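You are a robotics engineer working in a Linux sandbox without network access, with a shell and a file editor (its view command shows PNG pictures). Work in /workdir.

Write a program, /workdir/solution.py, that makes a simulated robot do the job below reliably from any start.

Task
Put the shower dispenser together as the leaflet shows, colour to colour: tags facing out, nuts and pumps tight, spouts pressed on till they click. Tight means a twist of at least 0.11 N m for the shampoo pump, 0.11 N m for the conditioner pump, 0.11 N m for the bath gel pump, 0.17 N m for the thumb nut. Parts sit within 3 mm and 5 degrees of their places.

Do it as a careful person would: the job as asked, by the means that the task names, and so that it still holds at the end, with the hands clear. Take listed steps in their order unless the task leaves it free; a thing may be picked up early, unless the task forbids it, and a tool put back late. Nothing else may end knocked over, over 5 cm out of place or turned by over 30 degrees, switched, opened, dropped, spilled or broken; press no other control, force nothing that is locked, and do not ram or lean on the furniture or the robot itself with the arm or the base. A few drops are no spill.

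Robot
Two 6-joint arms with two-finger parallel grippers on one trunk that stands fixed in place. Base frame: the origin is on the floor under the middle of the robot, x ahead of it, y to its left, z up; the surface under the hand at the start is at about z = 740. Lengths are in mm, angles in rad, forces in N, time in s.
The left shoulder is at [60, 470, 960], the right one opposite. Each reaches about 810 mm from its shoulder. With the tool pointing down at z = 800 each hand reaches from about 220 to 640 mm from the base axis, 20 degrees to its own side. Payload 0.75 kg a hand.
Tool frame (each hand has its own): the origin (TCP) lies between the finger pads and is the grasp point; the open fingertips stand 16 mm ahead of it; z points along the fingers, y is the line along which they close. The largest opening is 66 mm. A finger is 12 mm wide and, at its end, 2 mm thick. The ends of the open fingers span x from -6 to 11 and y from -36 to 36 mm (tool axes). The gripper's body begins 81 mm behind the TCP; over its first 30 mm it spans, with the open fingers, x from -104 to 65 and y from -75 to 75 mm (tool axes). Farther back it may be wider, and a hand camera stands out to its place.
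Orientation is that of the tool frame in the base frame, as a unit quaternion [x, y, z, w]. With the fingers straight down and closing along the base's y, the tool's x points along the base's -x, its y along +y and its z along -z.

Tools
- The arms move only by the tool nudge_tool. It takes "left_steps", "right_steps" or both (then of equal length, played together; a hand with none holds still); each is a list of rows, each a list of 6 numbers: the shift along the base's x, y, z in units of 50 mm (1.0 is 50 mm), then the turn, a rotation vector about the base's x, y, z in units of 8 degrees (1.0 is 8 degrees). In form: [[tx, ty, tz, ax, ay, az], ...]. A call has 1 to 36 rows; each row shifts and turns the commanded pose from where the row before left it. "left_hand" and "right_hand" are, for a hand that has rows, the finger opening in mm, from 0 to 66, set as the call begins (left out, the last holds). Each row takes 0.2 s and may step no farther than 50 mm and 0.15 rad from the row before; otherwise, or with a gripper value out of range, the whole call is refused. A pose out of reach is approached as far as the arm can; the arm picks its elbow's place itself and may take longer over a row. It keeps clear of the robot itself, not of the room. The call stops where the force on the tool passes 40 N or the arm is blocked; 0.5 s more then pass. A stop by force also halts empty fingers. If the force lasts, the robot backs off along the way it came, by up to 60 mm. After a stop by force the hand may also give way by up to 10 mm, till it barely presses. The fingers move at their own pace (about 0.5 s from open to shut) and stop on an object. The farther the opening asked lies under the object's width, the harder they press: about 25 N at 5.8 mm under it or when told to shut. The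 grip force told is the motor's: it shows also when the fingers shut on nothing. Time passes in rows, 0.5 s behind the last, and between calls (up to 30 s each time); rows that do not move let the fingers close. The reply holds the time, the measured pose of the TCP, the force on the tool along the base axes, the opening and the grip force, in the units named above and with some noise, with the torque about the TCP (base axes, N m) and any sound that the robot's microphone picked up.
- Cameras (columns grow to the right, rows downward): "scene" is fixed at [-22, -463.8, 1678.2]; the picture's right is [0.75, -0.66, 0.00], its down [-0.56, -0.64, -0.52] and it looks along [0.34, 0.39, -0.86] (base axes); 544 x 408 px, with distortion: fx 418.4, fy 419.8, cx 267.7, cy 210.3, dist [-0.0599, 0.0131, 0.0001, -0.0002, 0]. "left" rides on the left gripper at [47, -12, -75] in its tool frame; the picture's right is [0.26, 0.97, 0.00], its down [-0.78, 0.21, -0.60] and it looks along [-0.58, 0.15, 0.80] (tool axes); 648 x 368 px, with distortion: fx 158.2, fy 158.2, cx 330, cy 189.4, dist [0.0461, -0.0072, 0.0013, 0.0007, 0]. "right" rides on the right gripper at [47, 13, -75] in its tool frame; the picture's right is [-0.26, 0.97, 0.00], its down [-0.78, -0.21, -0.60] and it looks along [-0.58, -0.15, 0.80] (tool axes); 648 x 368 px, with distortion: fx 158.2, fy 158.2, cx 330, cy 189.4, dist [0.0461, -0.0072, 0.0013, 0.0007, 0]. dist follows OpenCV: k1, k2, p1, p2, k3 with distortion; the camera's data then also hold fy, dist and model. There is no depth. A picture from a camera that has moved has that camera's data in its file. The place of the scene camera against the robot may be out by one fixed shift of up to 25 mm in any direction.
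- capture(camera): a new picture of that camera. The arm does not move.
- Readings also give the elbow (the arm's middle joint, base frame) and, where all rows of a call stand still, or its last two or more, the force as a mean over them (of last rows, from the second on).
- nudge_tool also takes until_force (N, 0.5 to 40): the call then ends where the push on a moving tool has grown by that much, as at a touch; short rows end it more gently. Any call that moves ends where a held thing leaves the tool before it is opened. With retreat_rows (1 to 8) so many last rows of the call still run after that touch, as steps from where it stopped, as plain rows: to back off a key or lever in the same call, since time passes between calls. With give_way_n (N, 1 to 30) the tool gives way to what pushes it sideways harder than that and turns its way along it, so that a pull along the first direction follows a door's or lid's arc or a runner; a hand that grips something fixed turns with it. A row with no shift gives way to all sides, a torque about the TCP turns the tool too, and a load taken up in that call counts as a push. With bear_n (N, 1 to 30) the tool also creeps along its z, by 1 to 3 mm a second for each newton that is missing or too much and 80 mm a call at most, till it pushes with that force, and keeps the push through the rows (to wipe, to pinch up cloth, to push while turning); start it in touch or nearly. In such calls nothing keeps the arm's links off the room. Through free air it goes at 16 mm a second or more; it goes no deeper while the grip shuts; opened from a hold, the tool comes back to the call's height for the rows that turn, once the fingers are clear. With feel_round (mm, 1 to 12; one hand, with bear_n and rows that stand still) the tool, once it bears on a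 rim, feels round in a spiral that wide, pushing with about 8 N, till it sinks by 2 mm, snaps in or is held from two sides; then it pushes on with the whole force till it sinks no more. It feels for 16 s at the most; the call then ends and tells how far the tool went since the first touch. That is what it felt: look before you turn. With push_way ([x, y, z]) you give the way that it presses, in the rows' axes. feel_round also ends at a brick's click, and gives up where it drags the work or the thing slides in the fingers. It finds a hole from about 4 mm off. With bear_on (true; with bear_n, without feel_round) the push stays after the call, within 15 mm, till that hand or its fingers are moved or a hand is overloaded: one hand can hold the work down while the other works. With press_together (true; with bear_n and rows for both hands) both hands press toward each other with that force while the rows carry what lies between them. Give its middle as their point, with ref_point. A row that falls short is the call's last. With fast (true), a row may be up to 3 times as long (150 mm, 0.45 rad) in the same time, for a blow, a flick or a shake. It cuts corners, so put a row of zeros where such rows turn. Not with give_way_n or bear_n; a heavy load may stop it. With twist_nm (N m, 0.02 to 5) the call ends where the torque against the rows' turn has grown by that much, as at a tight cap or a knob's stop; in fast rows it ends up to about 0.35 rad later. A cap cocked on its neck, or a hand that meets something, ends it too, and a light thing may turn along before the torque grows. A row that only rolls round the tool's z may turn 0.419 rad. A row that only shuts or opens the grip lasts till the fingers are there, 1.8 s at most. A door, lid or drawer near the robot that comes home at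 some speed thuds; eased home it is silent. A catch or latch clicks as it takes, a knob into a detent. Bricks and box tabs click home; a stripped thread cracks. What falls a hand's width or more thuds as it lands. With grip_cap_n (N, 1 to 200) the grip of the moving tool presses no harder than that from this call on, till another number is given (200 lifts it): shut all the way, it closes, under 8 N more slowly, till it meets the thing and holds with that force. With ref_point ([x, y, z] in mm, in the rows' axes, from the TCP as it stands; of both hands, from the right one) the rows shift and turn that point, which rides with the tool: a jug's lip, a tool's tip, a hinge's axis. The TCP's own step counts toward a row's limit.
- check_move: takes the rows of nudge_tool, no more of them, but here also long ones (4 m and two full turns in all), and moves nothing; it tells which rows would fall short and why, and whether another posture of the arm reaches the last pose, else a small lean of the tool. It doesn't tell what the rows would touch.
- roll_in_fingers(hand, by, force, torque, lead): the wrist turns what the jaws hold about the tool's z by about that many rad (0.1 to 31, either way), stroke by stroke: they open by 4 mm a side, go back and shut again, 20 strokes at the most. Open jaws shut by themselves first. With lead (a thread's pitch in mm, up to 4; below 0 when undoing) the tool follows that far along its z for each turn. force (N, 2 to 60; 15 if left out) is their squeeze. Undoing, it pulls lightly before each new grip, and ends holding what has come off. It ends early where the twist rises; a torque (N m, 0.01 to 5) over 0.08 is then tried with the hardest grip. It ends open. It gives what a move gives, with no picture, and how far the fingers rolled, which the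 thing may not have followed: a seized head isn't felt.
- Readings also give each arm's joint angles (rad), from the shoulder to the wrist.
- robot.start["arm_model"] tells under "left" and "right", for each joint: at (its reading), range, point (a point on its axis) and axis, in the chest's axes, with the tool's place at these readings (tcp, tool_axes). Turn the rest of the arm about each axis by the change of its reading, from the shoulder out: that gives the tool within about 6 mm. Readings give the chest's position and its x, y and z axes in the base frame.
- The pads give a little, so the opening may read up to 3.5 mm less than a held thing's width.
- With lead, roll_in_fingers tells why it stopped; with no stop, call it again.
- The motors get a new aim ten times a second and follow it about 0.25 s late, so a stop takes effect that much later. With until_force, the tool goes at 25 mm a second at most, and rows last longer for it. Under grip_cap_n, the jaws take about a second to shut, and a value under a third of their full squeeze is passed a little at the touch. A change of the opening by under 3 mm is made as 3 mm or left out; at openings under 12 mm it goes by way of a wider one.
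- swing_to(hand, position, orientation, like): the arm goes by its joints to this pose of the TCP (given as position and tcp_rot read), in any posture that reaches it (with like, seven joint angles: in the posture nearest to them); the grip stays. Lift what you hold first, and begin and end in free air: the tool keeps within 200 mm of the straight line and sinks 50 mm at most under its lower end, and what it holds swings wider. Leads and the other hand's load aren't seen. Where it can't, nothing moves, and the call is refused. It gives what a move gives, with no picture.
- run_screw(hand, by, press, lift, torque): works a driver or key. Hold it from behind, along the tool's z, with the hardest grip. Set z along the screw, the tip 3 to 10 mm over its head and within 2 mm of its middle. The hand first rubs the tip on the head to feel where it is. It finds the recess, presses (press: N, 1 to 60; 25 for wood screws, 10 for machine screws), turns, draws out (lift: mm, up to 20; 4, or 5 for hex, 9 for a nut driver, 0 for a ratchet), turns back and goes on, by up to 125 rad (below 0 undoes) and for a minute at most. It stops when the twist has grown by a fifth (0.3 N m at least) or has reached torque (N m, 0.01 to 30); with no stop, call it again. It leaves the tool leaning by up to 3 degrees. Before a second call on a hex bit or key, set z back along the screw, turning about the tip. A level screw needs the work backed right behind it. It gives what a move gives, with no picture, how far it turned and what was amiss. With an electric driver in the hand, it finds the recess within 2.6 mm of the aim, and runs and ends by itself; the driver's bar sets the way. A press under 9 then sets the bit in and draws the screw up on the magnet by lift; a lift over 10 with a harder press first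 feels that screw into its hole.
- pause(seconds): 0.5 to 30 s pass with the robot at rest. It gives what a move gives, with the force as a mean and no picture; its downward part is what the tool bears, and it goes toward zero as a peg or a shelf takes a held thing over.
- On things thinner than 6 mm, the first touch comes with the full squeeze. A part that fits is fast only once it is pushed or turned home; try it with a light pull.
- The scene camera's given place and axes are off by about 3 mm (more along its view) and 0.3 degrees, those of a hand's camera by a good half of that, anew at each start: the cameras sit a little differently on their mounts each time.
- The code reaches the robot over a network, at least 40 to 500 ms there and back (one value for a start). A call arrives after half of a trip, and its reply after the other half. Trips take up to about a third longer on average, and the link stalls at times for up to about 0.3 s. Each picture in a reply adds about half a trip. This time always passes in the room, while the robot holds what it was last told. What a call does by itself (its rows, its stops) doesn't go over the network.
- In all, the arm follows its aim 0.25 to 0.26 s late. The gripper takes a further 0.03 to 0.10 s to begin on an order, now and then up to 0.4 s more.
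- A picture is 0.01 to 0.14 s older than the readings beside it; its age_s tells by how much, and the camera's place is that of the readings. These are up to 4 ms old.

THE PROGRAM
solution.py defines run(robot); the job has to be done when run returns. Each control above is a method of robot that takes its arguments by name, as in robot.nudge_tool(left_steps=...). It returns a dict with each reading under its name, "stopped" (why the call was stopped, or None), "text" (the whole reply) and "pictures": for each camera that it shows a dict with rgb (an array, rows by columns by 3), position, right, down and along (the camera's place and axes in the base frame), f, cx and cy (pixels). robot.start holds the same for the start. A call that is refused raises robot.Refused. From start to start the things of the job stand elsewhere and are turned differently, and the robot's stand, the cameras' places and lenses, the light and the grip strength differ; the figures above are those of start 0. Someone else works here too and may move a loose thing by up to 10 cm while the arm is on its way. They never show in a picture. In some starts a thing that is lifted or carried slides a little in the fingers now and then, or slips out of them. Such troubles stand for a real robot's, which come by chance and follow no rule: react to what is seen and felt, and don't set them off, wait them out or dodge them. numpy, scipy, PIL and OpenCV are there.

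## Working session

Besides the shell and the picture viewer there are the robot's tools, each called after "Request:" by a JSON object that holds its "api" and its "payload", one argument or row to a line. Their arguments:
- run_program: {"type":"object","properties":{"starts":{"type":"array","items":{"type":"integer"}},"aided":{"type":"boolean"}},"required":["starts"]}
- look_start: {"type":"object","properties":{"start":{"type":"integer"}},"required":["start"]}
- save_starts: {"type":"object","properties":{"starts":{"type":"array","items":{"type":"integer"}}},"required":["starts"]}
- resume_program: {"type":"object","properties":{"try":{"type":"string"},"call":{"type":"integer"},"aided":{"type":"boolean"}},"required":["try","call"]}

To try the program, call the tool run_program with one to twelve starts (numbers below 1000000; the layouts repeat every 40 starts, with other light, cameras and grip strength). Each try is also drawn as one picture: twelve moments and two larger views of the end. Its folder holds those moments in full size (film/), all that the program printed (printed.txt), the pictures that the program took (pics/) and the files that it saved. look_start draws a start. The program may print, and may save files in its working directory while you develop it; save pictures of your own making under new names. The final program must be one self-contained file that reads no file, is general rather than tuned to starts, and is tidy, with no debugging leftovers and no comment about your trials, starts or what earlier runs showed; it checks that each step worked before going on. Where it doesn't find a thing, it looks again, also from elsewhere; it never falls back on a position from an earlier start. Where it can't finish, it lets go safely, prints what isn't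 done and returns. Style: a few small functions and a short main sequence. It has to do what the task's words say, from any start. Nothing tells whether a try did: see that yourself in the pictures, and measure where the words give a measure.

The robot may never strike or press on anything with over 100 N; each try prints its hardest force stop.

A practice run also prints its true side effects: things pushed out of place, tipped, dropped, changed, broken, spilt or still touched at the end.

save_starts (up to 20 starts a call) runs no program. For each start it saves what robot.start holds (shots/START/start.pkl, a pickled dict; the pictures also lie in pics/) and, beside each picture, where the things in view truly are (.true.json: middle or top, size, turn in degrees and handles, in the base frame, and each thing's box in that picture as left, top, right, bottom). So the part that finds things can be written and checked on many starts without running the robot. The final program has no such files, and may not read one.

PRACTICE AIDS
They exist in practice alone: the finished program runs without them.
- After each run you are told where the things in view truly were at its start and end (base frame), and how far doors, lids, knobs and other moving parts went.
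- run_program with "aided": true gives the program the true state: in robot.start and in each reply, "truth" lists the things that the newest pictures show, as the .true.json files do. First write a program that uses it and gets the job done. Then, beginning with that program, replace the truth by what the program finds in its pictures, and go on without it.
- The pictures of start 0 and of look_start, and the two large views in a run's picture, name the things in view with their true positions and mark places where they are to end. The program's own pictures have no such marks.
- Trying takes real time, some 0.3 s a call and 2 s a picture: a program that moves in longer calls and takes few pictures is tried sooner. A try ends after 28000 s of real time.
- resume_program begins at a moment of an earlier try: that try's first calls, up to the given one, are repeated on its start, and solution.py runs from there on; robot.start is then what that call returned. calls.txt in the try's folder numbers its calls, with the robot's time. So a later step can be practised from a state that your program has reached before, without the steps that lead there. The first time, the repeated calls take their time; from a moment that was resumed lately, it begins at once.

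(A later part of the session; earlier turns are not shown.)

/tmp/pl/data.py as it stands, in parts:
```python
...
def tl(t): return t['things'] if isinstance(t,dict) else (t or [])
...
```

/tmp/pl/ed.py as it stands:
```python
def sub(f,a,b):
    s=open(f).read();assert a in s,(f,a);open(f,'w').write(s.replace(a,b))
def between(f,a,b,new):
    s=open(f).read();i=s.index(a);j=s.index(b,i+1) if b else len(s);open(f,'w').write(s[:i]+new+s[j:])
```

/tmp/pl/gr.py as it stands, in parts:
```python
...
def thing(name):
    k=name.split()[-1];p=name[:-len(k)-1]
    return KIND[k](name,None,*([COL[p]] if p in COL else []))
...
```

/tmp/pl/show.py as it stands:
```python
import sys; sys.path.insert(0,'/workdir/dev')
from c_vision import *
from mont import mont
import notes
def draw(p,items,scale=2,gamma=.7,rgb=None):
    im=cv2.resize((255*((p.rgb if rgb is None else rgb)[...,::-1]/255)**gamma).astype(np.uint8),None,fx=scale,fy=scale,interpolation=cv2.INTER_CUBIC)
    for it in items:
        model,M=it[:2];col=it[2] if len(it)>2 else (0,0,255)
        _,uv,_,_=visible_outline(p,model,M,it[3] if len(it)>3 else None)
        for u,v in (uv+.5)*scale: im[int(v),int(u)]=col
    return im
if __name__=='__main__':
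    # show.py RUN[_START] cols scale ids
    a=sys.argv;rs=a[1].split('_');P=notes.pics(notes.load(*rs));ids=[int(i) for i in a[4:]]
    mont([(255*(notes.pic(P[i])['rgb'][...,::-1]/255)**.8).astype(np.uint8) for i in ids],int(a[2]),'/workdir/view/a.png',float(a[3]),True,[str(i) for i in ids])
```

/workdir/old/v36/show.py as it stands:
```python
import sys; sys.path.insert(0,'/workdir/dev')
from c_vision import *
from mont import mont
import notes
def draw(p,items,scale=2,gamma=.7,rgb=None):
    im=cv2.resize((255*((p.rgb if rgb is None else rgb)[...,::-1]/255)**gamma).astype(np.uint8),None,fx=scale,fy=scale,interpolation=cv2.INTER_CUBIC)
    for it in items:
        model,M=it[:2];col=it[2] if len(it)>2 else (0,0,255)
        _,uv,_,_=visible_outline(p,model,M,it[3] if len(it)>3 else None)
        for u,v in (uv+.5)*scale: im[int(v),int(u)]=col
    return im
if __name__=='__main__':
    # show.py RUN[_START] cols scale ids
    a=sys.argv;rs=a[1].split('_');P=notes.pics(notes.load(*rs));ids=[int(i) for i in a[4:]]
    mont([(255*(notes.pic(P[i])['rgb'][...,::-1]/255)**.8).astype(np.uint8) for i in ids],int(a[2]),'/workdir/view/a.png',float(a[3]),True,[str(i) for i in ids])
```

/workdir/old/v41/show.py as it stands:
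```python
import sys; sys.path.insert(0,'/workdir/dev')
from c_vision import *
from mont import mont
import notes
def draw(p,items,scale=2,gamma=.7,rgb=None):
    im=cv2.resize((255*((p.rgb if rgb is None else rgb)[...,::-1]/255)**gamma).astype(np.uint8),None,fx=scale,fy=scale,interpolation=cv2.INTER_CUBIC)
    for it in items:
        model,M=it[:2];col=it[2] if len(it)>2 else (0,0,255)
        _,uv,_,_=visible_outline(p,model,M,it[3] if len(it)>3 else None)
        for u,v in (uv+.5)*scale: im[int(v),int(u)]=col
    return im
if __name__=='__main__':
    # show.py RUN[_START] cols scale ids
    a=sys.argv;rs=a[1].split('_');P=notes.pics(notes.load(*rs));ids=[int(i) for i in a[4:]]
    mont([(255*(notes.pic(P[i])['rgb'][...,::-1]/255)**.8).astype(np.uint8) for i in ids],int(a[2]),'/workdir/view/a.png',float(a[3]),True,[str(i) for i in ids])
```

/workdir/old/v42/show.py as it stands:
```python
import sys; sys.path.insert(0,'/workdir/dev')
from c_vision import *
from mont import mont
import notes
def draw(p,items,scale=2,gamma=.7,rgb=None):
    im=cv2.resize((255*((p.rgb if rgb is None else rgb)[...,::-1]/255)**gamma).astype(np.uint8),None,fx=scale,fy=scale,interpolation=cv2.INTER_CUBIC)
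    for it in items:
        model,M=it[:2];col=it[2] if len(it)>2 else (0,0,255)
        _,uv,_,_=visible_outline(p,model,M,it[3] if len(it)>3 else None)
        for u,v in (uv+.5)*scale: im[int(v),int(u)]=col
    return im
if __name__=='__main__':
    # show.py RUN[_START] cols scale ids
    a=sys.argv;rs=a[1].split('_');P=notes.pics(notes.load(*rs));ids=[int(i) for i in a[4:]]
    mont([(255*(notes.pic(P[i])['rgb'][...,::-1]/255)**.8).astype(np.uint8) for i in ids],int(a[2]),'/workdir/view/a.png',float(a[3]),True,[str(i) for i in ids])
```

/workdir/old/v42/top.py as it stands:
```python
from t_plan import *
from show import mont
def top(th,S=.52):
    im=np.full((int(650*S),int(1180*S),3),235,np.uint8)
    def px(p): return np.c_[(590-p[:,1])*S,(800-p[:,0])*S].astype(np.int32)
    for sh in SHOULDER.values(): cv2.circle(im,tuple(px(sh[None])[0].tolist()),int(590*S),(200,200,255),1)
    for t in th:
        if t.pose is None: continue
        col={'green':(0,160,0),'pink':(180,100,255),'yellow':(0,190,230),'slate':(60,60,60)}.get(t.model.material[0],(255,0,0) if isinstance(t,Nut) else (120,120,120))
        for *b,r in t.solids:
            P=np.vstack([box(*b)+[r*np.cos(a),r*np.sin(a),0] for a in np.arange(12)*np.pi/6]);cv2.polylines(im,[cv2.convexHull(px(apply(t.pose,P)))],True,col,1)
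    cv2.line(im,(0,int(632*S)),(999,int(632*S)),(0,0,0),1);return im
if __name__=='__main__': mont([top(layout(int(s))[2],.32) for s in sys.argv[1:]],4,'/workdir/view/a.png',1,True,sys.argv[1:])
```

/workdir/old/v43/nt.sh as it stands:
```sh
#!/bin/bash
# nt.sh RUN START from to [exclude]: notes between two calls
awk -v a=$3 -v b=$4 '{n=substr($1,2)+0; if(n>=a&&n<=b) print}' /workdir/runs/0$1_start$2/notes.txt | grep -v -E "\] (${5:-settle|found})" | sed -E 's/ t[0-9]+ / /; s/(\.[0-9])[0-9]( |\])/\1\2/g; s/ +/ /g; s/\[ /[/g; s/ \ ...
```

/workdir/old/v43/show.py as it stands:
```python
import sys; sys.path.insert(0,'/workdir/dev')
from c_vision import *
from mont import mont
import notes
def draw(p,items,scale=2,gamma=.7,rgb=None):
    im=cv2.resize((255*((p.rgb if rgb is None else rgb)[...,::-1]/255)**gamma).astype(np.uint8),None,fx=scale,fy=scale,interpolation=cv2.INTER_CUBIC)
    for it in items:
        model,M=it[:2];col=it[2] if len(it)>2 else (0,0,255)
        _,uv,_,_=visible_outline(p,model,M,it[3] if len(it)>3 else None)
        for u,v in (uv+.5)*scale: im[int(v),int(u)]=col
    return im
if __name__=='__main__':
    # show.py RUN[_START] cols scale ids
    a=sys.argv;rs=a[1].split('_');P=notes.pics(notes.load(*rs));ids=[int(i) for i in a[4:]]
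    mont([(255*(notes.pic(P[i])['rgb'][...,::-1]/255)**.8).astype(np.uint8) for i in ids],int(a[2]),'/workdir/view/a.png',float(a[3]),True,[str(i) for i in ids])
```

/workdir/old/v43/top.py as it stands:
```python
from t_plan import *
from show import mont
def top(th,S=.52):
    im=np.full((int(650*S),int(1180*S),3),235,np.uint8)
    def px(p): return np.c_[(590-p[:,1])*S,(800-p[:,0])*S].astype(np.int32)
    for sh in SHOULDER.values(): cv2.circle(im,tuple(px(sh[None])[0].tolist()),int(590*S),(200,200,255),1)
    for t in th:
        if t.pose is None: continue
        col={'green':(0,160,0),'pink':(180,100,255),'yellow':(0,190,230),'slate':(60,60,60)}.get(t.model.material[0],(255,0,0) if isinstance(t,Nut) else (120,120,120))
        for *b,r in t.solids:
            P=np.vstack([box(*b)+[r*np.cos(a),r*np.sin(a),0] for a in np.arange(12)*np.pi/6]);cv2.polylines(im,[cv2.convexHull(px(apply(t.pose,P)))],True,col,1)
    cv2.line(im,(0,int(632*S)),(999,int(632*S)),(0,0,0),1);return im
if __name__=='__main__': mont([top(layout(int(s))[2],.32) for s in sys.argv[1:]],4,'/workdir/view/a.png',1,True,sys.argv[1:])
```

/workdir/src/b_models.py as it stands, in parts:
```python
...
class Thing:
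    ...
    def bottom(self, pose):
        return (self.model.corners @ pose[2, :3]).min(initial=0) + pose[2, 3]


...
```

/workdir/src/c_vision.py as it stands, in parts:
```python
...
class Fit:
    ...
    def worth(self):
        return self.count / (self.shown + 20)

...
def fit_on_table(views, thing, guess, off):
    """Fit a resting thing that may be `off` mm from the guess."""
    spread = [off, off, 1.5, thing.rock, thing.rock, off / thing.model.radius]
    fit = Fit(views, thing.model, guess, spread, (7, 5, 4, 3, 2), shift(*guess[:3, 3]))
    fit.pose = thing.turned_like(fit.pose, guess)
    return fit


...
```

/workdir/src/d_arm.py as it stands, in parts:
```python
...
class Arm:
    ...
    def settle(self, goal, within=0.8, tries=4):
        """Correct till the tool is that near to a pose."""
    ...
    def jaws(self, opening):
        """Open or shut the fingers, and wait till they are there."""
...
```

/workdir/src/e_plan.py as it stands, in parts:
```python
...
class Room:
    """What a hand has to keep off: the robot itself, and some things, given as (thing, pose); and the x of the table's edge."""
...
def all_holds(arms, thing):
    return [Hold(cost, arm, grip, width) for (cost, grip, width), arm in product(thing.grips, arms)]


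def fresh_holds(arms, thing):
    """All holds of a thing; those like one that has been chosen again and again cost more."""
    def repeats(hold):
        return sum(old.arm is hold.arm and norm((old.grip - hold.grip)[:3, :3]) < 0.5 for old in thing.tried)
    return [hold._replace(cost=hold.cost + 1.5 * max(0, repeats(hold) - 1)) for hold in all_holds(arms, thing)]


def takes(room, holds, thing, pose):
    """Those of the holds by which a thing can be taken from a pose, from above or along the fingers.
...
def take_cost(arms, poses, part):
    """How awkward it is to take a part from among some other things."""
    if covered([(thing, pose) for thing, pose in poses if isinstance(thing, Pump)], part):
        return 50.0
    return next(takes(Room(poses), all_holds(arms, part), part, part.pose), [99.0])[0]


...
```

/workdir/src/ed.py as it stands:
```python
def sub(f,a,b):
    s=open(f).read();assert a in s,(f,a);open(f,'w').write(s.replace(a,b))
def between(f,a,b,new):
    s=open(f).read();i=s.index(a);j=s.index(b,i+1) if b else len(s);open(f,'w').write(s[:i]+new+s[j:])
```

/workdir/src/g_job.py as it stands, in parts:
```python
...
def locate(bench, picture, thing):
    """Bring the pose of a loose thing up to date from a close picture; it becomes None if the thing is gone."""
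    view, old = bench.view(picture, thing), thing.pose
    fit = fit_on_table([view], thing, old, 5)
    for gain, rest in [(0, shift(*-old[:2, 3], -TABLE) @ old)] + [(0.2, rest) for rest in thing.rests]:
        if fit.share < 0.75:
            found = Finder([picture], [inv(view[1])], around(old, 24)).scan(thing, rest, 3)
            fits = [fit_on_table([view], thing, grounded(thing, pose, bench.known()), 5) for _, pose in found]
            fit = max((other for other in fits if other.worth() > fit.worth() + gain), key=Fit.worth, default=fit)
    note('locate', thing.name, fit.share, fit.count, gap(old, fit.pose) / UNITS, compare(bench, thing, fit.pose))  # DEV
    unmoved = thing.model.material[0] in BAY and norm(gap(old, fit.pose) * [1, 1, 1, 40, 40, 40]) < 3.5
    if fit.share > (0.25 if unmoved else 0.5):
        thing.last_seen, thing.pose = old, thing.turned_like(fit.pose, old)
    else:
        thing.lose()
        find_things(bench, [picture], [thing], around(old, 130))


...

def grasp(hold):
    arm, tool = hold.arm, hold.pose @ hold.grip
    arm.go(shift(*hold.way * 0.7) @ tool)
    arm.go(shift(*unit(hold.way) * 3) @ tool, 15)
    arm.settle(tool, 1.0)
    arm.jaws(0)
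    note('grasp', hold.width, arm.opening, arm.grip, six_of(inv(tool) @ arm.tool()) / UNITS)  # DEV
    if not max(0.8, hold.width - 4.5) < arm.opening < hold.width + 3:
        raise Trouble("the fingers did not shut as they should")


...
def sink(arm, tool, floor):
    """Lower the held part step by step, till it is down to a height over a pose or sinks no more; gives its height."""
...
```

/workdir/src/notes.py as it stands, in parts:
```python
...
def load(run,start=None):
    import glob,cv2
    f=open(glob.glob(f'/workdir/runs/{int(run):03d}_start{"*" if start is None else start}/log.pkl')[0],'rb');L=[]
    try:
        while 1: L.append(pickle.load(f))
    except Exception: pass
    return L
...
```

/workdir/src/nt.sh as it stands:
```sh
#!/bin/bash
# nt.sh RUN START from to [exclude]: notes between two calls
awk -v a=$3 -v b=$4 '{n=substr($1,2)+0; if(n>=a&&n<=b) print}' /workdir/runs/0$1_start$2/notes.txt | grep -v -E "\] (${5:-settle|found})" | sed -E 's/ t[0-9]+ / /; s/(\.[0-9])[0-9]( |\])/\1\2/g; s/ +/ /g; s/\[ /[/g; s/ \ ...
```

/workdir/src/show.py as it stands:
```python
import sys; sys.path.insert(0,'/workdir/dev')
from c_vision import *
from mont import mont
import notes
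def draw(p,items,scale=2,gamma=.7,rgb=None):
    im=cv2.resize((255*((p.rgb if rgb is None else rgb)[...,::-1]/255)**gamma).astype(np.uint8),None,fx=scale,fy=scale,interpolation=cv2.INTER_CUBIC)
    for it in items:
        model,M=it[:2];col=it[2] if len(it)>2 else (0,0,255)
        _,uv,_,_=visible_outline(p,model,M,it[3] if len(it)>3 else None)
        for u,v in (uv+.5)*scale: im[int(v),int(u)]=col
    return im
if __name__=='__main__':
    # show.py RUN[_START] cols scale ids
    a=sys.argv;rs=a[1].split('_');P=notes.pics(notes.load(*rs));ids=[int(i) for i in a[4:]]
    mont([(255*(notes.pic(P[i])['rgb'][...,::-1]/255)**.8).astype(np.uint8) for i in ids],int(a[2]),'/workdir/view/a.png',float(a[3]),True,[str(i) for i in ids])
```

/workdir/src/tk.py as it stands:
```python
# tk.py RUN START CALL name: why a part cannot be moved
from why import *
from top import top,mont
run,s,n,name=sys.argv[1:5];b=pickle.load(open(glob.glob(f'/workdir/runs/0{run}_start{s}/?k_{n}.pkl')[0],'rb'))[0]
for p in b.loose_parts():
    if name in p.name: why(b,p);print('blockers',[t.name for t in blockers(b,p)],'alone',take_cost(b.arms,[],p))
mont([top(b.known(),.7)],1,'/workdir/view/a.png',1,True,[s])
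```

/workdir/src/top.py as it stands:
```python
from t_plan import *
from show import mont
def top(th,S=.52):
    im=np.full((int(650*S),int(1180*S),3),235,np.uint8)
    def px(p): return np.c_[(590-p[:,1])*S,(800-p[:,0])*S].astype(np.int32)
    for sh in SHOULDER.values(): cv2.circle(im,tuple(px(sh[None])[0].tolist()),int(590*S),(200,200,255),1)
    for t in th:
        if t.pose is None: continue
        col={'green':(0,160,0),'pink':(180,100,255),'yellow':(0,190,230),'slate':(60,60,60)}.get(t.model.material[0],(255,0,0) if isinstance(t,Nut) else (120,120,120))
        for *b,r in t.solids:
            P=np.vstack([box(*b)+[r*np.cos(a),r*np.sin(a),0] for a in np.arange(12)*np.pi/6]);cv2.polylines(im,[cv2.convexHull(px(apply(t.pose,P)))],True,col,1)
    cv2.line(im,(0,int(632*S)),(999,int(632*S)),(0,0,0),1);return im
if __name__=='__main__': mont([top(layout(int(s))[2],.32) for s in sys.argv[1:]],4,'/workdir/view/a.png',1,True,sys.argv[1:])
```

```bash
cd /workdir/src; ./nt.sh 53 126 259 330 "settle|learn|edges|sink|pull"; ./nt.sh 53 126 594 745 "settle|learn|edges|sink|pull|raked" | head -60; ./nt.sh 53 126 1014 1060 "settle|learn|edges|sink|pull"; python3 tk.py 53 126 1022 "shampoo spout"
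```

```text
[259 p81] CHAOS shampoo tag 1 10 [441.5 262.2 830.7]
[259 p81] TROUBLE chaos: left the tool
[265 p83] found shampoo tag [0.4 1.] [480.8 257.5 742.3 76.6 -55.4 -55.7]
[267 p84] locate shampoo tag 1.0 86 [1.0 -0.4 -1.3 -0.4 1.0 -0.6] TRUE [1.7 -5. 0.5] yaw 179 tilt 90
[267 p84] ink -1 0.41
[267 p84] blocked shampoo tag by shampoo refill
[267 p84] chose shampoo refill left 4.3 46 [365. 455. 746.5] 0.0 0
[269 p85] locate shampoo refill 1.0 140 [-0.5 0.3 -0.5 -0.0 -0.1 2.4] TRUE [-0.2 -4. 0.6] yaw 1 tilt 0
[273 p85] grasp 46 45.5 33.4 [0.5 -0.5 0.3 0.1 -0.0 0.1]
[275 p86] in hand shampoo refill [-0.6 -0.0 -0.3 -0.2 0.0 -0.0]
[278 p86] set down [2.3 -1.2 0.0 0.0 -0.4 0.1]
[280 p86] chose shampoo tag left 22.5 50 [505. 158.2 748.5] 2.0 0
[282 p87] locate shampoo tag 0.9 122 [-0.8 -0.4 -0.0 0.1 -0.2 -0.8] TRUE [1.1 -5. 0.5] yaw 0 tilt 90
[287 p87] grasp 50 48.8 32.5 [-0.2 0.1 -0.5 -0.1 -0.1 0.1]
[289 p88] in hand shampoo tag [0.7 0.0 0.0 0. -0.4 0.0]
[292 p88] set down [0.7 0.1 -0.1 -0.4 0.0 0.1]
[296 p89] locate shampoo tag 1.0 101 [2.1 0.7 -0.2 0.2 2.0 0.2] TRUE [1.8 -4.6 0.2] yaw -0 tilt 90
[296 p89] ink -1 0.32
[296 p89] chose shampoo tag left 13.6 50 [384.1 38.3 748.] 56.0 0
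[298 p90] locate shampoo tag 1.0 127 [-1.5 0.2 -0.2 -0.3 -0.6 -0.6] TRUE [1.3 -3.4 0.6] yaw 0 tilt 90
[303 p90] grasp 50 0.0 25.7 [1.8 -0.0 -1.5 -0.0 0.1 0.0]
[303 p90] TROUBLE the fingers did not shut as they should
[307 p91] locate shampoo tag 1.0 108 [-11.5 -2.1 0.2 0.4 1.0 1.3] TRUE [1.1 -4.7 0.2] yaw 0 tilt 90
[307 p91] ink -1 0.32
[307 p91] chose shampoo tag left 13.7 50 [384.1 38.3 748.] 56.0 0
[309 p92] locate shampoo tag 1.0 125 [-1.0 0.2 -0.4 -0.3 -0.7 -0.2] TRUE [0.8 -3.8 0.8] yaw 0 tilt 90
[315 p92] grasp 50 0.0 25.7 [1.5 -0.2 -0.0 0.2 0.0 0.3]
[315 p92] TROUBLE the fingers did not shut as they should
[319 p93] locate shampoo tag 1.0 104 [-5.1 -4.5 0.1 0.0 0.9 4.9] TRUE [1.9 -4.6 0.6] yaw 0 tilt 90
[319 p93] ink -1 0.32
[319 p93] chose shampoo tag left 15.2 50 [384.1 38.3 748.] 56.0 0
[321 p94] locate shampoo tag 1.0 129 [-1.2 0.3 -0.0 -0.1 -0.6 -0.1] TRUE [1.7 -3.3 0.8] yaw 1 tilt 90
[328 p94] grasp 50 0.0 25.3 [0.3 0.3 -1.4 0.0 0.2 -0.0]
[328 p94] TROUBLE the fingers did not shut as they should
[594 p140] CHAOS thumb nut 2 14 [658.8 -203.0 853.0]
[594 p140] TROUBLE chaos: left the tool
[600 p142] found thumb nut [0.4 0.9] [663.8 -198.8 739.8 -0.0 -0. 0.]
[600 p142] chose thumb nut right 5.6 24 [334.1 -162.0 873.5] 32.0 0
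[602 p143] locate thumb nut 0.9 73 [-0.0 -0.6 1.5 0.0 -0.0 0.] TRUE [-2.3 1.6 -1.4] yaw -98 tilt 0
[606 p143] grasp 24 23.0 33.5 [-0.9 -0.1 0.5 -0.2 -0.3 0.2]
[608 p144] in hand thumb nut [-1.3 0.0 0.3 0. 3.2 -0.]
[609 p144] STOPPED stopped in row 6 (right hand): the held thing left the tool
[609 p144] TROUBLE the right arm was stopped: stopped in row 6 (right hand): the held thing left the tool
[615 p146] found thumb nut [0.3 0.9] [596.2 -180.7 740.0 -0.0 0.0 -0.]
[615 p146] chose thumb nut right 10.9 24 [334.1 -162.0 873.5] 16.0 0
[617 p147] locate thumb nut 0.8 63 [1.4 -1.0 0.2 -0.0 0.0 0.] TRUE [-2.1 0.4 -0.3] yaw -101 tilt 180
[619 p148] locate thumb nut 0.7 11 [-22.8 12.7 -0.0 0. -0. -0.] TRUE [-2.6 26.6 -0.3] yaw -101 tilt 180
[619 p148] chose thumb nut right 6.0 24 [334.1 -162.0 873.5] 32.0 0
[621 p149] locate thumb nut 0.9 64 [22.6 -11.4 0.5 -0.0 -0.0 0.] TRUE [-1. 1.3 -0.9] yaw -101 tilt 180
[621 p149] chose thumb nut right 10.6 24 [334.1 -162.0 873.5] 16.0 0
[624 p150] locate thumb nut 0.8 65 [0.2 -0.9 0.4 -0.0 0. -0.] TRUE [-1.7 0.5 -1.3] yaw -101 tilt 180
[627 p151] locate thumb nut 1.0 62 [-0.5 1.3 0.2 -0.0 -0.0 0.] TRUE [-0.8 1.7 -1.5] yaw -101 tilt 180
[627 p151] chose thumb nut right 10.9 24 [334.1 -162.0 873.5] 16.0 0
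[630 p152] locate thumb nut 0.7 58 [0.3 -1.2 0.3 -0.0 -0.0 0.] TRUE [-1.7 0.7 -1.9] yaw -101 tilt 180
[632 p153] locate thumb nut 0.5 16 [-1.3 0.8 0. -0. -0.0 0.] TRUE [-1.7 2.3 -1.9] yaw -101 tilt 180
[632 p153] chose thumb nut right 12.8 24 [334.1 -162.0 873.5] 16.0 0
[635 p154] locate thumb nut 0.8 66 [1.6 -0.9 0.1 -0.0 0. -0.] TRUE [-1.7 0.5 -2.1] yaw -101 tilt 180
[635 p154] TROUBLE the thumb nut does not stay where it is seen
[640 p155] locate thumb nut 1.0 64 [-0.8 1.4 0.0 -0.0 -0.0 -0.] TRUE [-0.9 2. -2.1] yaw -101 tilt 180
[640 p155] chose thumb nut right 13.2 24 [334.1 -162.0 873.5] 16.0 0
[643 p156] locate thumb nut 0.8 63 [0.4 -0.8 0.4 -0. 0.0 -0.] TRUE [-1.4 1.2 -2.5] yaw -101 tilt 180
[650 p156] grasp 24 0.0 26.1 [9.0 2.8 -9.6 -0.2 1.4 -0.5]
[650 p156] TROUBLE the fingers did not shut as they should
[652 p156] chose thumb nut right 15.9 24 [334.1 -162.0 873.5] 16.0 0
[654 p157] locate thumb nut 0.8 64 [0.6 -0.5 -0.0 0. -0.0 0.] TRUE [-1.5 0.3 -2.5] yaw -101 tilt 180
[657 p158] locate thumb nut 1.0 70 [-0.7 1.2 -0.2 -0.0 -0.0 -0.] TRUE [-0.8 1.6 -2.3] yaw -101 tilt 180
[657 p158] chose thumb nut right 16.4 24 [334.1 -162.0 873.5] 16.0 0
[660 p159] locate thumb nut 0.9 73 [0.5 -1.1 0.1 -0.0 0. -0.] TRUE [-1.6 0.5 -2.4] yaw -101 tilt 180
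[663 p160] locate thumb nut 1.0 70 [-0.6 1.5 -0.2 -0.0 -0. -0.] TRUE [-0.6 1.8 -2.2] yaw -101 tilt 180
[663 p160] chose thumb nut right 17.5 24 [334.1 -162.0 873.5] 16.0 0
[666 p161] locate thumb nut 0.8 60 [0.6 -1.5 0.0 0.0 -0. 0.] TRUE [-1.6 0.5 -2.2] yaw -101 tilt 180
[669 p162] locate thumb nut 1.0 64 [-0.6 1.2 0.0 -0.0 -0.0 0.] TRUE [-0.9 1.7 -2.2] yaw -101 tilt 180
[669 p162] chose thumb nut right 19.3 24 [334.1 -162.0 873.5] 16.0 0
[672 p163] locate thumb nut 0.8 62 [0.8 -1.2 0.0 0. -0.0 0.] TRUE [-1.5 0.4 -2.2] yaw -101 tilt 180
[675 p164] locate thumb nut 1.0 65 [-0.5 1.3 -0.1 -0.0 0.0 -0.] TRUE [-0.6 1.5 -2.1] yaw -101 tilt 180
[675 p164] chose thumb nut right 21.0 24 [334.1 -162.0 873.5] 16.0 0
[678 p165] locate thumb nut 0.7 58 [0.4 -1.4 0.1 0.0 -0.0 0.] TRUE [-1.7 0.4 -2.2] yaw -101 tilt 180
[678 p165] TROUBLE the thumb nut does not stay where it is seen
[683 p166] locate thumb nut 0.9 65 [-0.5 1.4 -0.2 -0.0 0.0 -0.] TRUE [-0.7 1.6 -2.] yaw -101 tilt 180
[683 p166] chose thumb nut right 22.6 24 [334.1 -162.0 873.5] 16.0 0
[686 p167] locate thumb nut 0.7 63 [0.6 -1.3 -0.0 0.0 -0.0 0.] TRUE [-1.5 0.3 -2.] yaw -101 tilt 180
[689 p168] locate thumb nut 1.0 67 [-0.8 1.0 0.1 -0.0 -0.0 -0.] TRUE [-1. 1.6 -2.1] yaw -101 tilt 180
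[689 p168] chose thumb nut right 24.2 24 [334.1 -162.0 873.5] 16.0 0
[692 p169] locate thumb nut 0.8 67 [0.5 -1.2 0.2 -0. 0.0 -0.] TRUE [-1.8 0.5 -2.3] yaw -101 tilt 180
[694 p170] locate thumb nut 0.5 10 [-2.0 12.2 -0.0 0. -0. 0.] TRUE [7.7 8.4 -2.3] yaw -101 tilt 180
[694 p170] chose thumb nut right 9.6 24 [334.1 -162.0 873.5] 8.0 0
[696 p171] locate thumb nut 0.9 73 [1.2 -12.8 -0.3 0.0 0.0 -0.] TRUE [-2.8 0.8 -1.9] yaw -101 tilt 180
[698 p172] locate thumb nut 0.6 10 [12.2 15.3 -0.1 0. -0. 0.] TRUE [16.6 -2. -1.8] yaw -101 tilt 180
[698 p172] blocked thumb nut by pump stand
[698 p172] drag pump stand right [1.5 0. 126.] [-35. 0. 0. 0. 0. 0.]
[706 p172] grasp 40 39.8 33.1 [0.0 1.3 3.2 -0.4 -0.0 -0.1]
[712 p172] chose thumb nut right 4.3 24 [334.1 -162.0 873.5] 32.0 0
[714 p173] locate thumb nut 0.8 58 [-10.6 -14.5 0.2 -0.0 0.0 -0.] TRUE [-1.3 -0.1 -2.1] yaw -101 tilt 180
[714 p173] chose thumb nut right 4.2 24 [334.1 -162.0 873.5] 24.0 0
[1014 p210] CHAOS shampoo spout 19 29 [488.2 -151.2 937.6]
[1014 p210] TROUBLE chaos: left the tool
[1020 p212] found shampoo spout [0.1 0.8] [567.1 -93.0 751.9 -7.3 -91.1 -30.6]
[1022 p213] locate shampoo spout 0.9 93 [-0.3 2.3 -0.5 -0.0 -0.0 3.7] TRUE [1.7 0.5 1.] yaw 12 tilt 86
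[1022 p213] TROUBLE no hand can move the shampoo spout
[1024 p213] remoteness 5.8 4.90
[1024 p213] drag holder right [130.8 0.0 42.1] [-6.2 -78.0 0. 0. 0. 10.6]
[1033 p214] grasp 13 12.5 32.9 [-2.0 -0.1 -0.1 0.2 -0.7 0.4]
[1046 p215] sight holder 0.8 736 [397.2 -131.9 740.4 -0.1 0.2 -101.9]
[1046 p215] remoteness 0.0 4.51
[1049 p216] locate shampoo tag 1.0 94 [-1.8 -3.4 0.3 -0.6 0.2 0.1] TRUE [1.5 -6.3 1.2] yaw -0 tilt 90
[1049 p216] ink -1 0.27
[1049 p216] chose shampoo tag left 18.7 34 [493.1 408.1 748.5] 0.0 0
[1051 p217] locate shampoo tag 0.9 123 [-1.1 0.0 0.7 0.3 -0.3 0.1] TRUE [1.2 -5.1 0.3] yaw -0 tilt 90
[1055 p217] grasp 34 0.0 25.8 [-0.0 0. -1.3 -0.1 0.2 0.1]
[1055 p217] TROUBLE the fingers did not shut as they should
[1060 p218] locate shampoo spout 0.7 69 [0.2 -1.3 -0.3 -0.0 0.0 -2.1] TRUE [-0.8 -2.6 1.4] yaw 15 tilt 86
[1060 p218] TROUBLE no hand can move the shampoo spout
shampoo spout [566.86 -90.75 751.35  -4.35 -91.08 -27.74] takes 0 [] puts [('l', np.float64(0.8)), ('l', np.float64(1.0)), ('l', np.float64(1.2))] 0.2
blockers [] alone 13.940253488505412
```

```bash
cd /workdir/src; python3 show.py 53_126 3 0.9 90 92 143 144 150 156 165 213 217
```

```text
(no output)
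```

View /workdir/view/a.png

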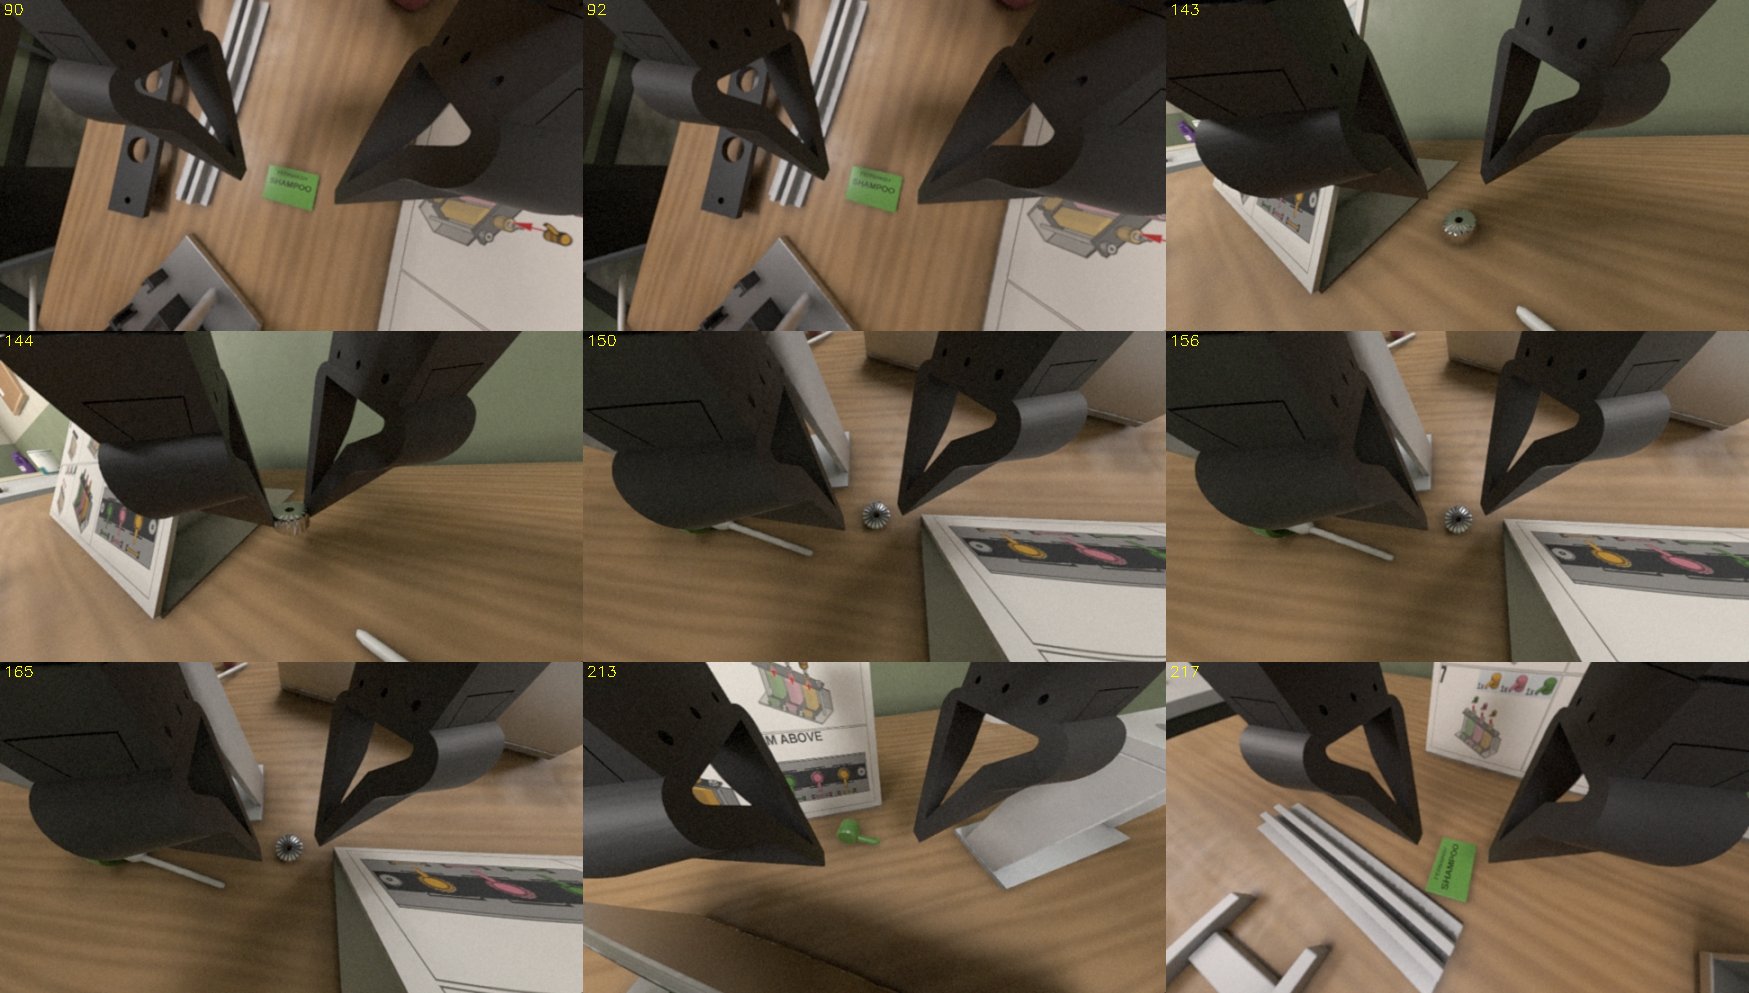

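```bash
cd /workdir/runs; grep -h -E "screwed.*tilt 1[0-9][0-9]" */notes.txt | head; grep -l -E "locate thumb nut.*tilt 1[0-9][0-9]" */notes.txt; cd ../src; cat slips.py; grep -E "STOPPED.*left the tool" ../runs/0[3-5]*/notes.txt | wc -l; ./nt.sh 53 126 714 760 "settle|learn|edges|pull"
```

```text
053_start126/notes.txt
from data import *
import glob,sys
N=0
for d in sorted(glob.glob('/workdir/runs/0*_start*/log.pkl')):
    run,s=d.split('/')[-2].split('_start')
    if int(run)<int(sys.argv[1]): continue
    N+=1
    if 'left the tool' not in open(d.replace('log.pkl','notes.txt')).read(): continue
    L=notes.load(run,s);T=open(d.replace('log.pkl','notes.txt')).read().split('\n')
    for k,l in enumerate(L):
        if 'left the tool' in str(l['r'].get('stopped')):
            side='left' if 'left_steps' in l['kw'] else 'right'
            pre=[t for t in T if t.startswith('[') and int(t[1:].split()[0])<=l['n']]
            ch=[t for t in pre if ' chose ' in t][-1].split('chose ')[1];name=ch.split(' '+side)[0];g=[t for t in pre if ' grasp ' in t][-1]
            end=[t for m in L[k+3:k+40] for t in tl(m['r'].get('truth')) if t['name']==name][:1]
            print(run,s,l['n'],name,'dt',round(l['r']['time']-float(g.split()[1][1:])),'calls',l['n']-int(g[1:].split()[0]),np.round(l['r'][side+'_position']),[(t['centre'],t['tilt']) for t in end])
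print(N)
28
[714 p173] locate thumb nut 0.8 58 [-10.6 -14.5 0.2 -0.0 0.0 -0.] TRUE [-1.3 -0.1 -2.1] yaw -101 tilt 180
[714 p173] chose thumb nut right 4.2 24 [334.1 -162.0 873.5] 24.0 0
[717 p174] locate thumb nut 0.8 65 [-0.6 -0.4 -0.0 0.0 -0.0 0.] TRUE [-2. 0.2 -2.] yaw -101 tilt 180
[723 p174] grasp 24 23.2 33.4 [0.9 0.6 -0.6 0.0 0.4 0.2]
[725 p175] in hand thumb nut [-2.0 0.1 0.2 -0. -0.2 -0.]
[727 p176] in hand thumb nut [0.6 -0.0 0.1 0. 0.4 -0.]
[727 p176] hover TRUE [-1.1 1.4 -1.1] yaw -104 tilt 179
[735 p176] sink [-1.2 -0.0 5.7 0.0 0.3 -0.0]
[745 p176] sink [-0.9 -0.0 -5.8 -0.0 0.3 -0.1]
[745 p176] TROUBLE the thumb nut does not go in
[745 p176] GIVEN UP thumb nut
[745 p176] ===== shampoo pump real 1168
[746 p176] chose thumb nut right 5.4 24.5 [330. -525. 746.5] 23.8 0
[749 p176] set down [2.8 -3.1 0.5 0.2 0.1 0.0]
[751 p176] chose shampoo pump right 6.0 33 [435.5 13.0 878.] 72.0 0
[753 p177] locate shampoo pump 0.8 181 [0.8 -0.8 1.3 -1.2 0.3 -0.5] TRUE [-2.3 0.1 -3.1] yaw 69 tilt 83
[760 p177] grasp 33 31.5 33.3 [-1.3 0.1 -5.8 0.6 -0.2 -0.3]
```

```bash
cd /workdir/src; python3 slips.py 30 | sed -E 's/ +/ /g; s/\.([] ,])/\1/g' | cut -c1-130; python3 - <<'E'
import notes,pickle,numpy as np
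from data import tl
L=notes.load(53,126)
for l in L[727:746]:
    print(l['n'],l['r'].get('right_position'),[(t['centre'],t['tilt']) for t in tl(l['r'].get('truth')) if t['name']=='thumb nut' and t['tilt']>90], l['r'].get('heard'))
E
```

```text
033 3 218 lock plate dt 6 calls 4 [282 236 910] [([277.0, 266.0, 755.0], 0)]
036 40 145 conditioner refill dt 2 calls 1 [348 162 899] [([344.0, 167.0, 809.0], 0)]
039 16 719 bath gel pump dt 146 calls 63 [547 -20 890] [([567.0, -15.0, 848.0], 5)]
039 90 345 thumb nut dt 155 calls 82 [501 -37 772] [([487.0, -33.0, 746.0], 0)]
040 76 164 conditioner refill dt 2 calls 1 [511 165 887] [([507.0, 172.0, 809.0], 0)]
040 77 94 conditioner tag dt 6 calls 3 [398 -31 830] [([349.0, -30.0, 742.0], 90)]
040 79 144 bath gel refill dt 2 calls 1 [478 436 899] [([461.0, 435.0, 809.0], 0)]
043 44 209 lock plate dt 5 calls 3 [399 325 931] [([322.0, 381.0, 755.0], 0)]
043 44 442 bath gel pump dt 6 calls 3 [ 358 -128 887] [([400.0, -197.0, 751.0], 83)]
043 46 594 bath gel pump dt 2 calls 1 [ 388 -347 821] [([339.0, -333.0, 760.0], 93)]
043 71 177 conditioner refill dt 1 calls 1 [597 148 891] [([594.0, 144.0, 809.0], 0)]
043 71 387 thumb nut dt 2 calls 3 [ 497 -278 797] [([543.0, 99.0, 873.0], 0)]
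045 106 180 conditioner refill dt 6 calls 3 [498 98 938] [([525.0, 50.0, 805.0], 71)]
045 107 704 shampoo pump dt 58 calls 27 [366 -52 923] [([372.0, 2.0, 903.0], 51)]
045 41 157 shampoo refill dt 2 calls 1 [346 504 920] [([283.0, 561.0, 763.0], 90)]
045 41 347 thumb nut dt 2 calls 1 [ 331 -533 801] [([327.0, -532.0, 746.0], 0)]
045 91 143 thumb nut dt 4 calls 3 [498 -4 806] [([319.0, -264.0, 746.0], 0)]
046 142 411 thumb nut right 3.65 24 [342.38 -23.37 873.5 ] 16.00 0 dt 120 calls 64 [336 -37 896] []
050 119 330 thumb nut dt 6 calls 3 [ 400 -130 938] [([367.0, 101.0, 873.0], 0)]
050 122 430 shampoo pump dt 39 calls 23 [376 77 899] [([400.0, 76.0, 848.0], 6)]
050 151 479 thumb nut dt 314 calls 129 [586 110 896] [([595.0, 108.0, 873.0], 0)]
050 154 576 lock plate dt 4 calls 3 [336 182 906] [([322.0, 203.0, 755.0], 0)]
050 182 163 shampoo tag dt 6 calls 3 [293 161 828] [([285.0, 387.0, 745.0], 85)]
050 189 339 thumb nut dt 2 calls 1 [ 430 -492 798] [([429.0, -493.0, 746.0], 0)]
053 126 609 thumb nut dt 5 calls 3 [ 575 -159 876] [([466.0, 54.0, 873.0], 0)]
053 128 344 shampoo tag dt 122 calls 46 [535 361 812] [([537.0, 360.0, 757.0], 0)]
053 129 564 thumb nut right 10.79 24 [446.72 155.67 873.5 ] 48.00 0 dt 145 calls 68 [448 134 896] []
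053 129 735 bath gel spout dt 7 calls 4 [ 352 -142 787] [([404.0, -492.0, 750.0], 0)]
116
727 None [([336.0, -165.0, 916.0], 179)] None
728 [332.8, -160.5, 907.3] [([329.0, -162.0, 894.0], 179)] None
729 [332.5, -160.9, 905.5] [([329.0, -162.0, 892.0], 179)] None
730 [333.0, -160.2, 906.5] [([330.0, -161.0, 893.0], 179)] None
731 [333.8, -159.8, 905.3] [([330.0, -161.0, 892.0], 179)] None
732 [333.6, -160.0, 905.4] [([330.0, -162.0, 892.0], 179)] None
733 [333.1, -160.6, 900.7] [([329.0, -162.0, 887.0], 179)] None
734 [333.3, -160.4, 898.4] [([330.0, -162.0, 885.0], 179)] None
735 [333.3, -160.5, 898.3] [([330.0, -162.0, 885.0], 179)] None
736 [333.8, -159.8, 906.7] [([330.0, -161.0, 893.0], 179)] None
737 [337.4, -162.5, 905.9] [([334.0, -164.0, 892.0], 179)] None
738 [338.6, -163.7, 905.0] [([335.0, -165.0, 891.0], 179)] None
739 [338.9, -164.0, 904.5] [([335.0, -165.0, 891.0], 179)] None
740 [339.1, -163.7, 904.8] [([336.0, -165.0, 891.0], 179)] None
741 [338.7, -163.8, 898.7] [([335.0, -165.0, 885.0], 179)] None
742 [338.7, -163.6, 896.2] [([335.0, -165.0, 882.0], 179)] None
743 [338.6, -164.2, 892.5] [([335.0, -166.0, 879.0], 179)] None
744 [338.2, -163.7, 888.5] [([335.0, -165.0, 875.0], 179)] None
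745 [338.7, -163.6, 887.5] [([335.0, -165.0, 874.0], 179)] None
```

```bash
cd /workdir/src; cat > e.py <<'E'
from ed import *
sub('g_job.py','''def grasp(hold):
    arm, tool''','''def grasp(hold, flat=False):
    """Come down and shut the fingers; on a flat thing, only once they touch what it lies on."""
    arm, tool''')
sub('g_job.py','''    arm.settle(tool, 1.0)
    arm.jaws(0)
''','''    arm.settle(tool, 1.0)
    if flat:
        sink(arm, tool, -5)
    arm.jaws(0)
''')
sub('g_job.py','''    grasp(hold)
    x, _, z =''','''    grasp(hold, thing.top(thing.pose) - thing.bottom(thing.pose) < 8 and thing.top(thing.pose) < TABLE + 15)
    x, _, z =''')
sub('g_job.py','''    fit = fit_on_table([view], thing, old, 5)
    for gain''','''    fit = fit_on_table([view], thing, old, 5)
    if fit.shown < 25 and len(thing.tried) % 3 < 2:
        return
    for gain''')
sub('e_plan.py','return next(takes(Room(poses), all_holds(arms, part), part, part.pose), [99.0])[0]','return next(takes(Room(poses), fresh_holds(arms, part), part, part.pose), [99.0])[0]')
E
python3 e.py; grep -h " locate " ../runs/05[03]*/notes.txt ../runs/046*/notes.txt | awk '{for(i=1;i<=NF;i++) if($i ~ /^[01]\.[0-9][0-9]$/){s=$i;c=$(i+1);break}; if(s==0||c/s<32) print}' | cut -c1-170 | sed -E 's/ +/ /g' | head -30
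```

```text
[1005 t1732 p323] locate thumb nut 0.48 12 [-0.06 -0.69 0.01 0. -0. -0. ] TRUE [-315.2 -130.1 14. ] yaw -166 tilt 90
[620 t1122 p110] locate conditioner spout 0.00 0 [0. 0. 0. 0. 0. 0.] TRUE [-66.2 36.7 -0.8] yaw -4 tilt 0
[260 t578 p89] locate shampoo tag 0.00 0 [0. 0. 0. 0. 0. 0.] TRUE [-2.3 -2.9 -1.4] yaw -35 tilt 46
[619 t1138 p148] locate thumb nut 0.79 11 [-22.87 12.74 -0.05 0. -0. -0. ] TRUE [-2.6 26.6 -0.3] yaw -101 tilt 180
[632 t1191 p153] locate thumb nut 0.55 16 [-1.37 0.89 0. -0. -0.01 0. ] TRUE [-1.7 2.3 -1.9] yaw -101 tilt 180
[694 t1452 p170] locate thumb nut 0.59 10 [-2.06 12.2 -0.07 0. -0. 0. ] TRUE [ 7.7 8.4 -2.3] yaw -101 tilt 180
[698 t1464 p172] locate thumb nut 0.62 10 [12.21 15.33 -0.1 0. -0. 0. ] TRUE [16.6 -2. -1.8] yaw -101 tilt 180
[72 t153 p28] locate shampoo pump 1.00 18 [ 1.74 -1.11 0.09 0.3 0.08 -0.05] TRUE [ 0.7 -1. -1.1] yaw 89 tilt 83
[94 t175 p33] locate bath gel tag 0.79 23 [-24.95 18.15 -0.43 -0.05 1.32 20.4 ] TRUE [20.8 2.1 19.9] yaw -4 tilt 0
[98 t183 p35] locate bath gel tag 0.69 18 [ -21.87 0.28 -0.49 -0.22 -0.1 -179.3 ] TRUE [-4.6 3.7 19.9] yaw 180 tilt 0
[153 t328 p58] locate bath gel tag 1.00 21 [ 26.47 25.3 2.57 -16.56 88.1 5.45] TRUE [ 1.2 -42.6 34.3] yaw -8 tilt 0
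[156 t339 p59] locate bath gel tag 0.00 0 [0. 0. 0. 0. 0. 0.] TRUE [ 1.1 -42.1 34.3] yaw 172 tilt 0
[488 t855 p120] locate thumb nut 0.00 0 [0. 0. 0. 0. 0. 0.] TRUE [66.5 -4.2 0.5] yaw 17 tilt 0
[75 t139 p30] locate bath gel tag 0.29 7 [ 19.68 -6.98 -0.09 -0.04 0.12 -47.15] TRUE [ -7. -3.2 -20. ] yaw -132 tilt 90
[662 t1398 p113] locate conditioner spout 0.00 0 [0. 0. 0. 0. 0. 0.] TRUE [-70.3 39.2 -1.8] yaw 0 tilt 0
[69 t129 p27] locate shampoo spout 0.00 0 [0. 0. 0. 0. 0. 0.] TRUE [ 0.2 0.7 -0.5] yaw -0 tilt 0
```

```bash
cd /workdir/src; cat > e.py <<'E'
from ed import *
sub('g_job.py','''    if fit.shown < 25 and len(thing.tried) % 3 < 2:
        return
''','')
sub('g_job.py','if other.worth() > fit.worth() + gain)','if other.count > 24 and other.worth() > fit.worth() + gain)')
E
python3 e.py; cat cfg.json; python3 -c "import g_job"; mkdir -p ../old/v54; cp [a-h]_*.py ../old/v54; cat ../solution.py
```

```text
{}
import sys; sys.path.insert(0,'/workdir/src')
import notes, traceback
def run(robot):
    import exp
    try: exp.run(notes.Logged(robot))
    except Exception: notes.note(traceback.format_exc())
```

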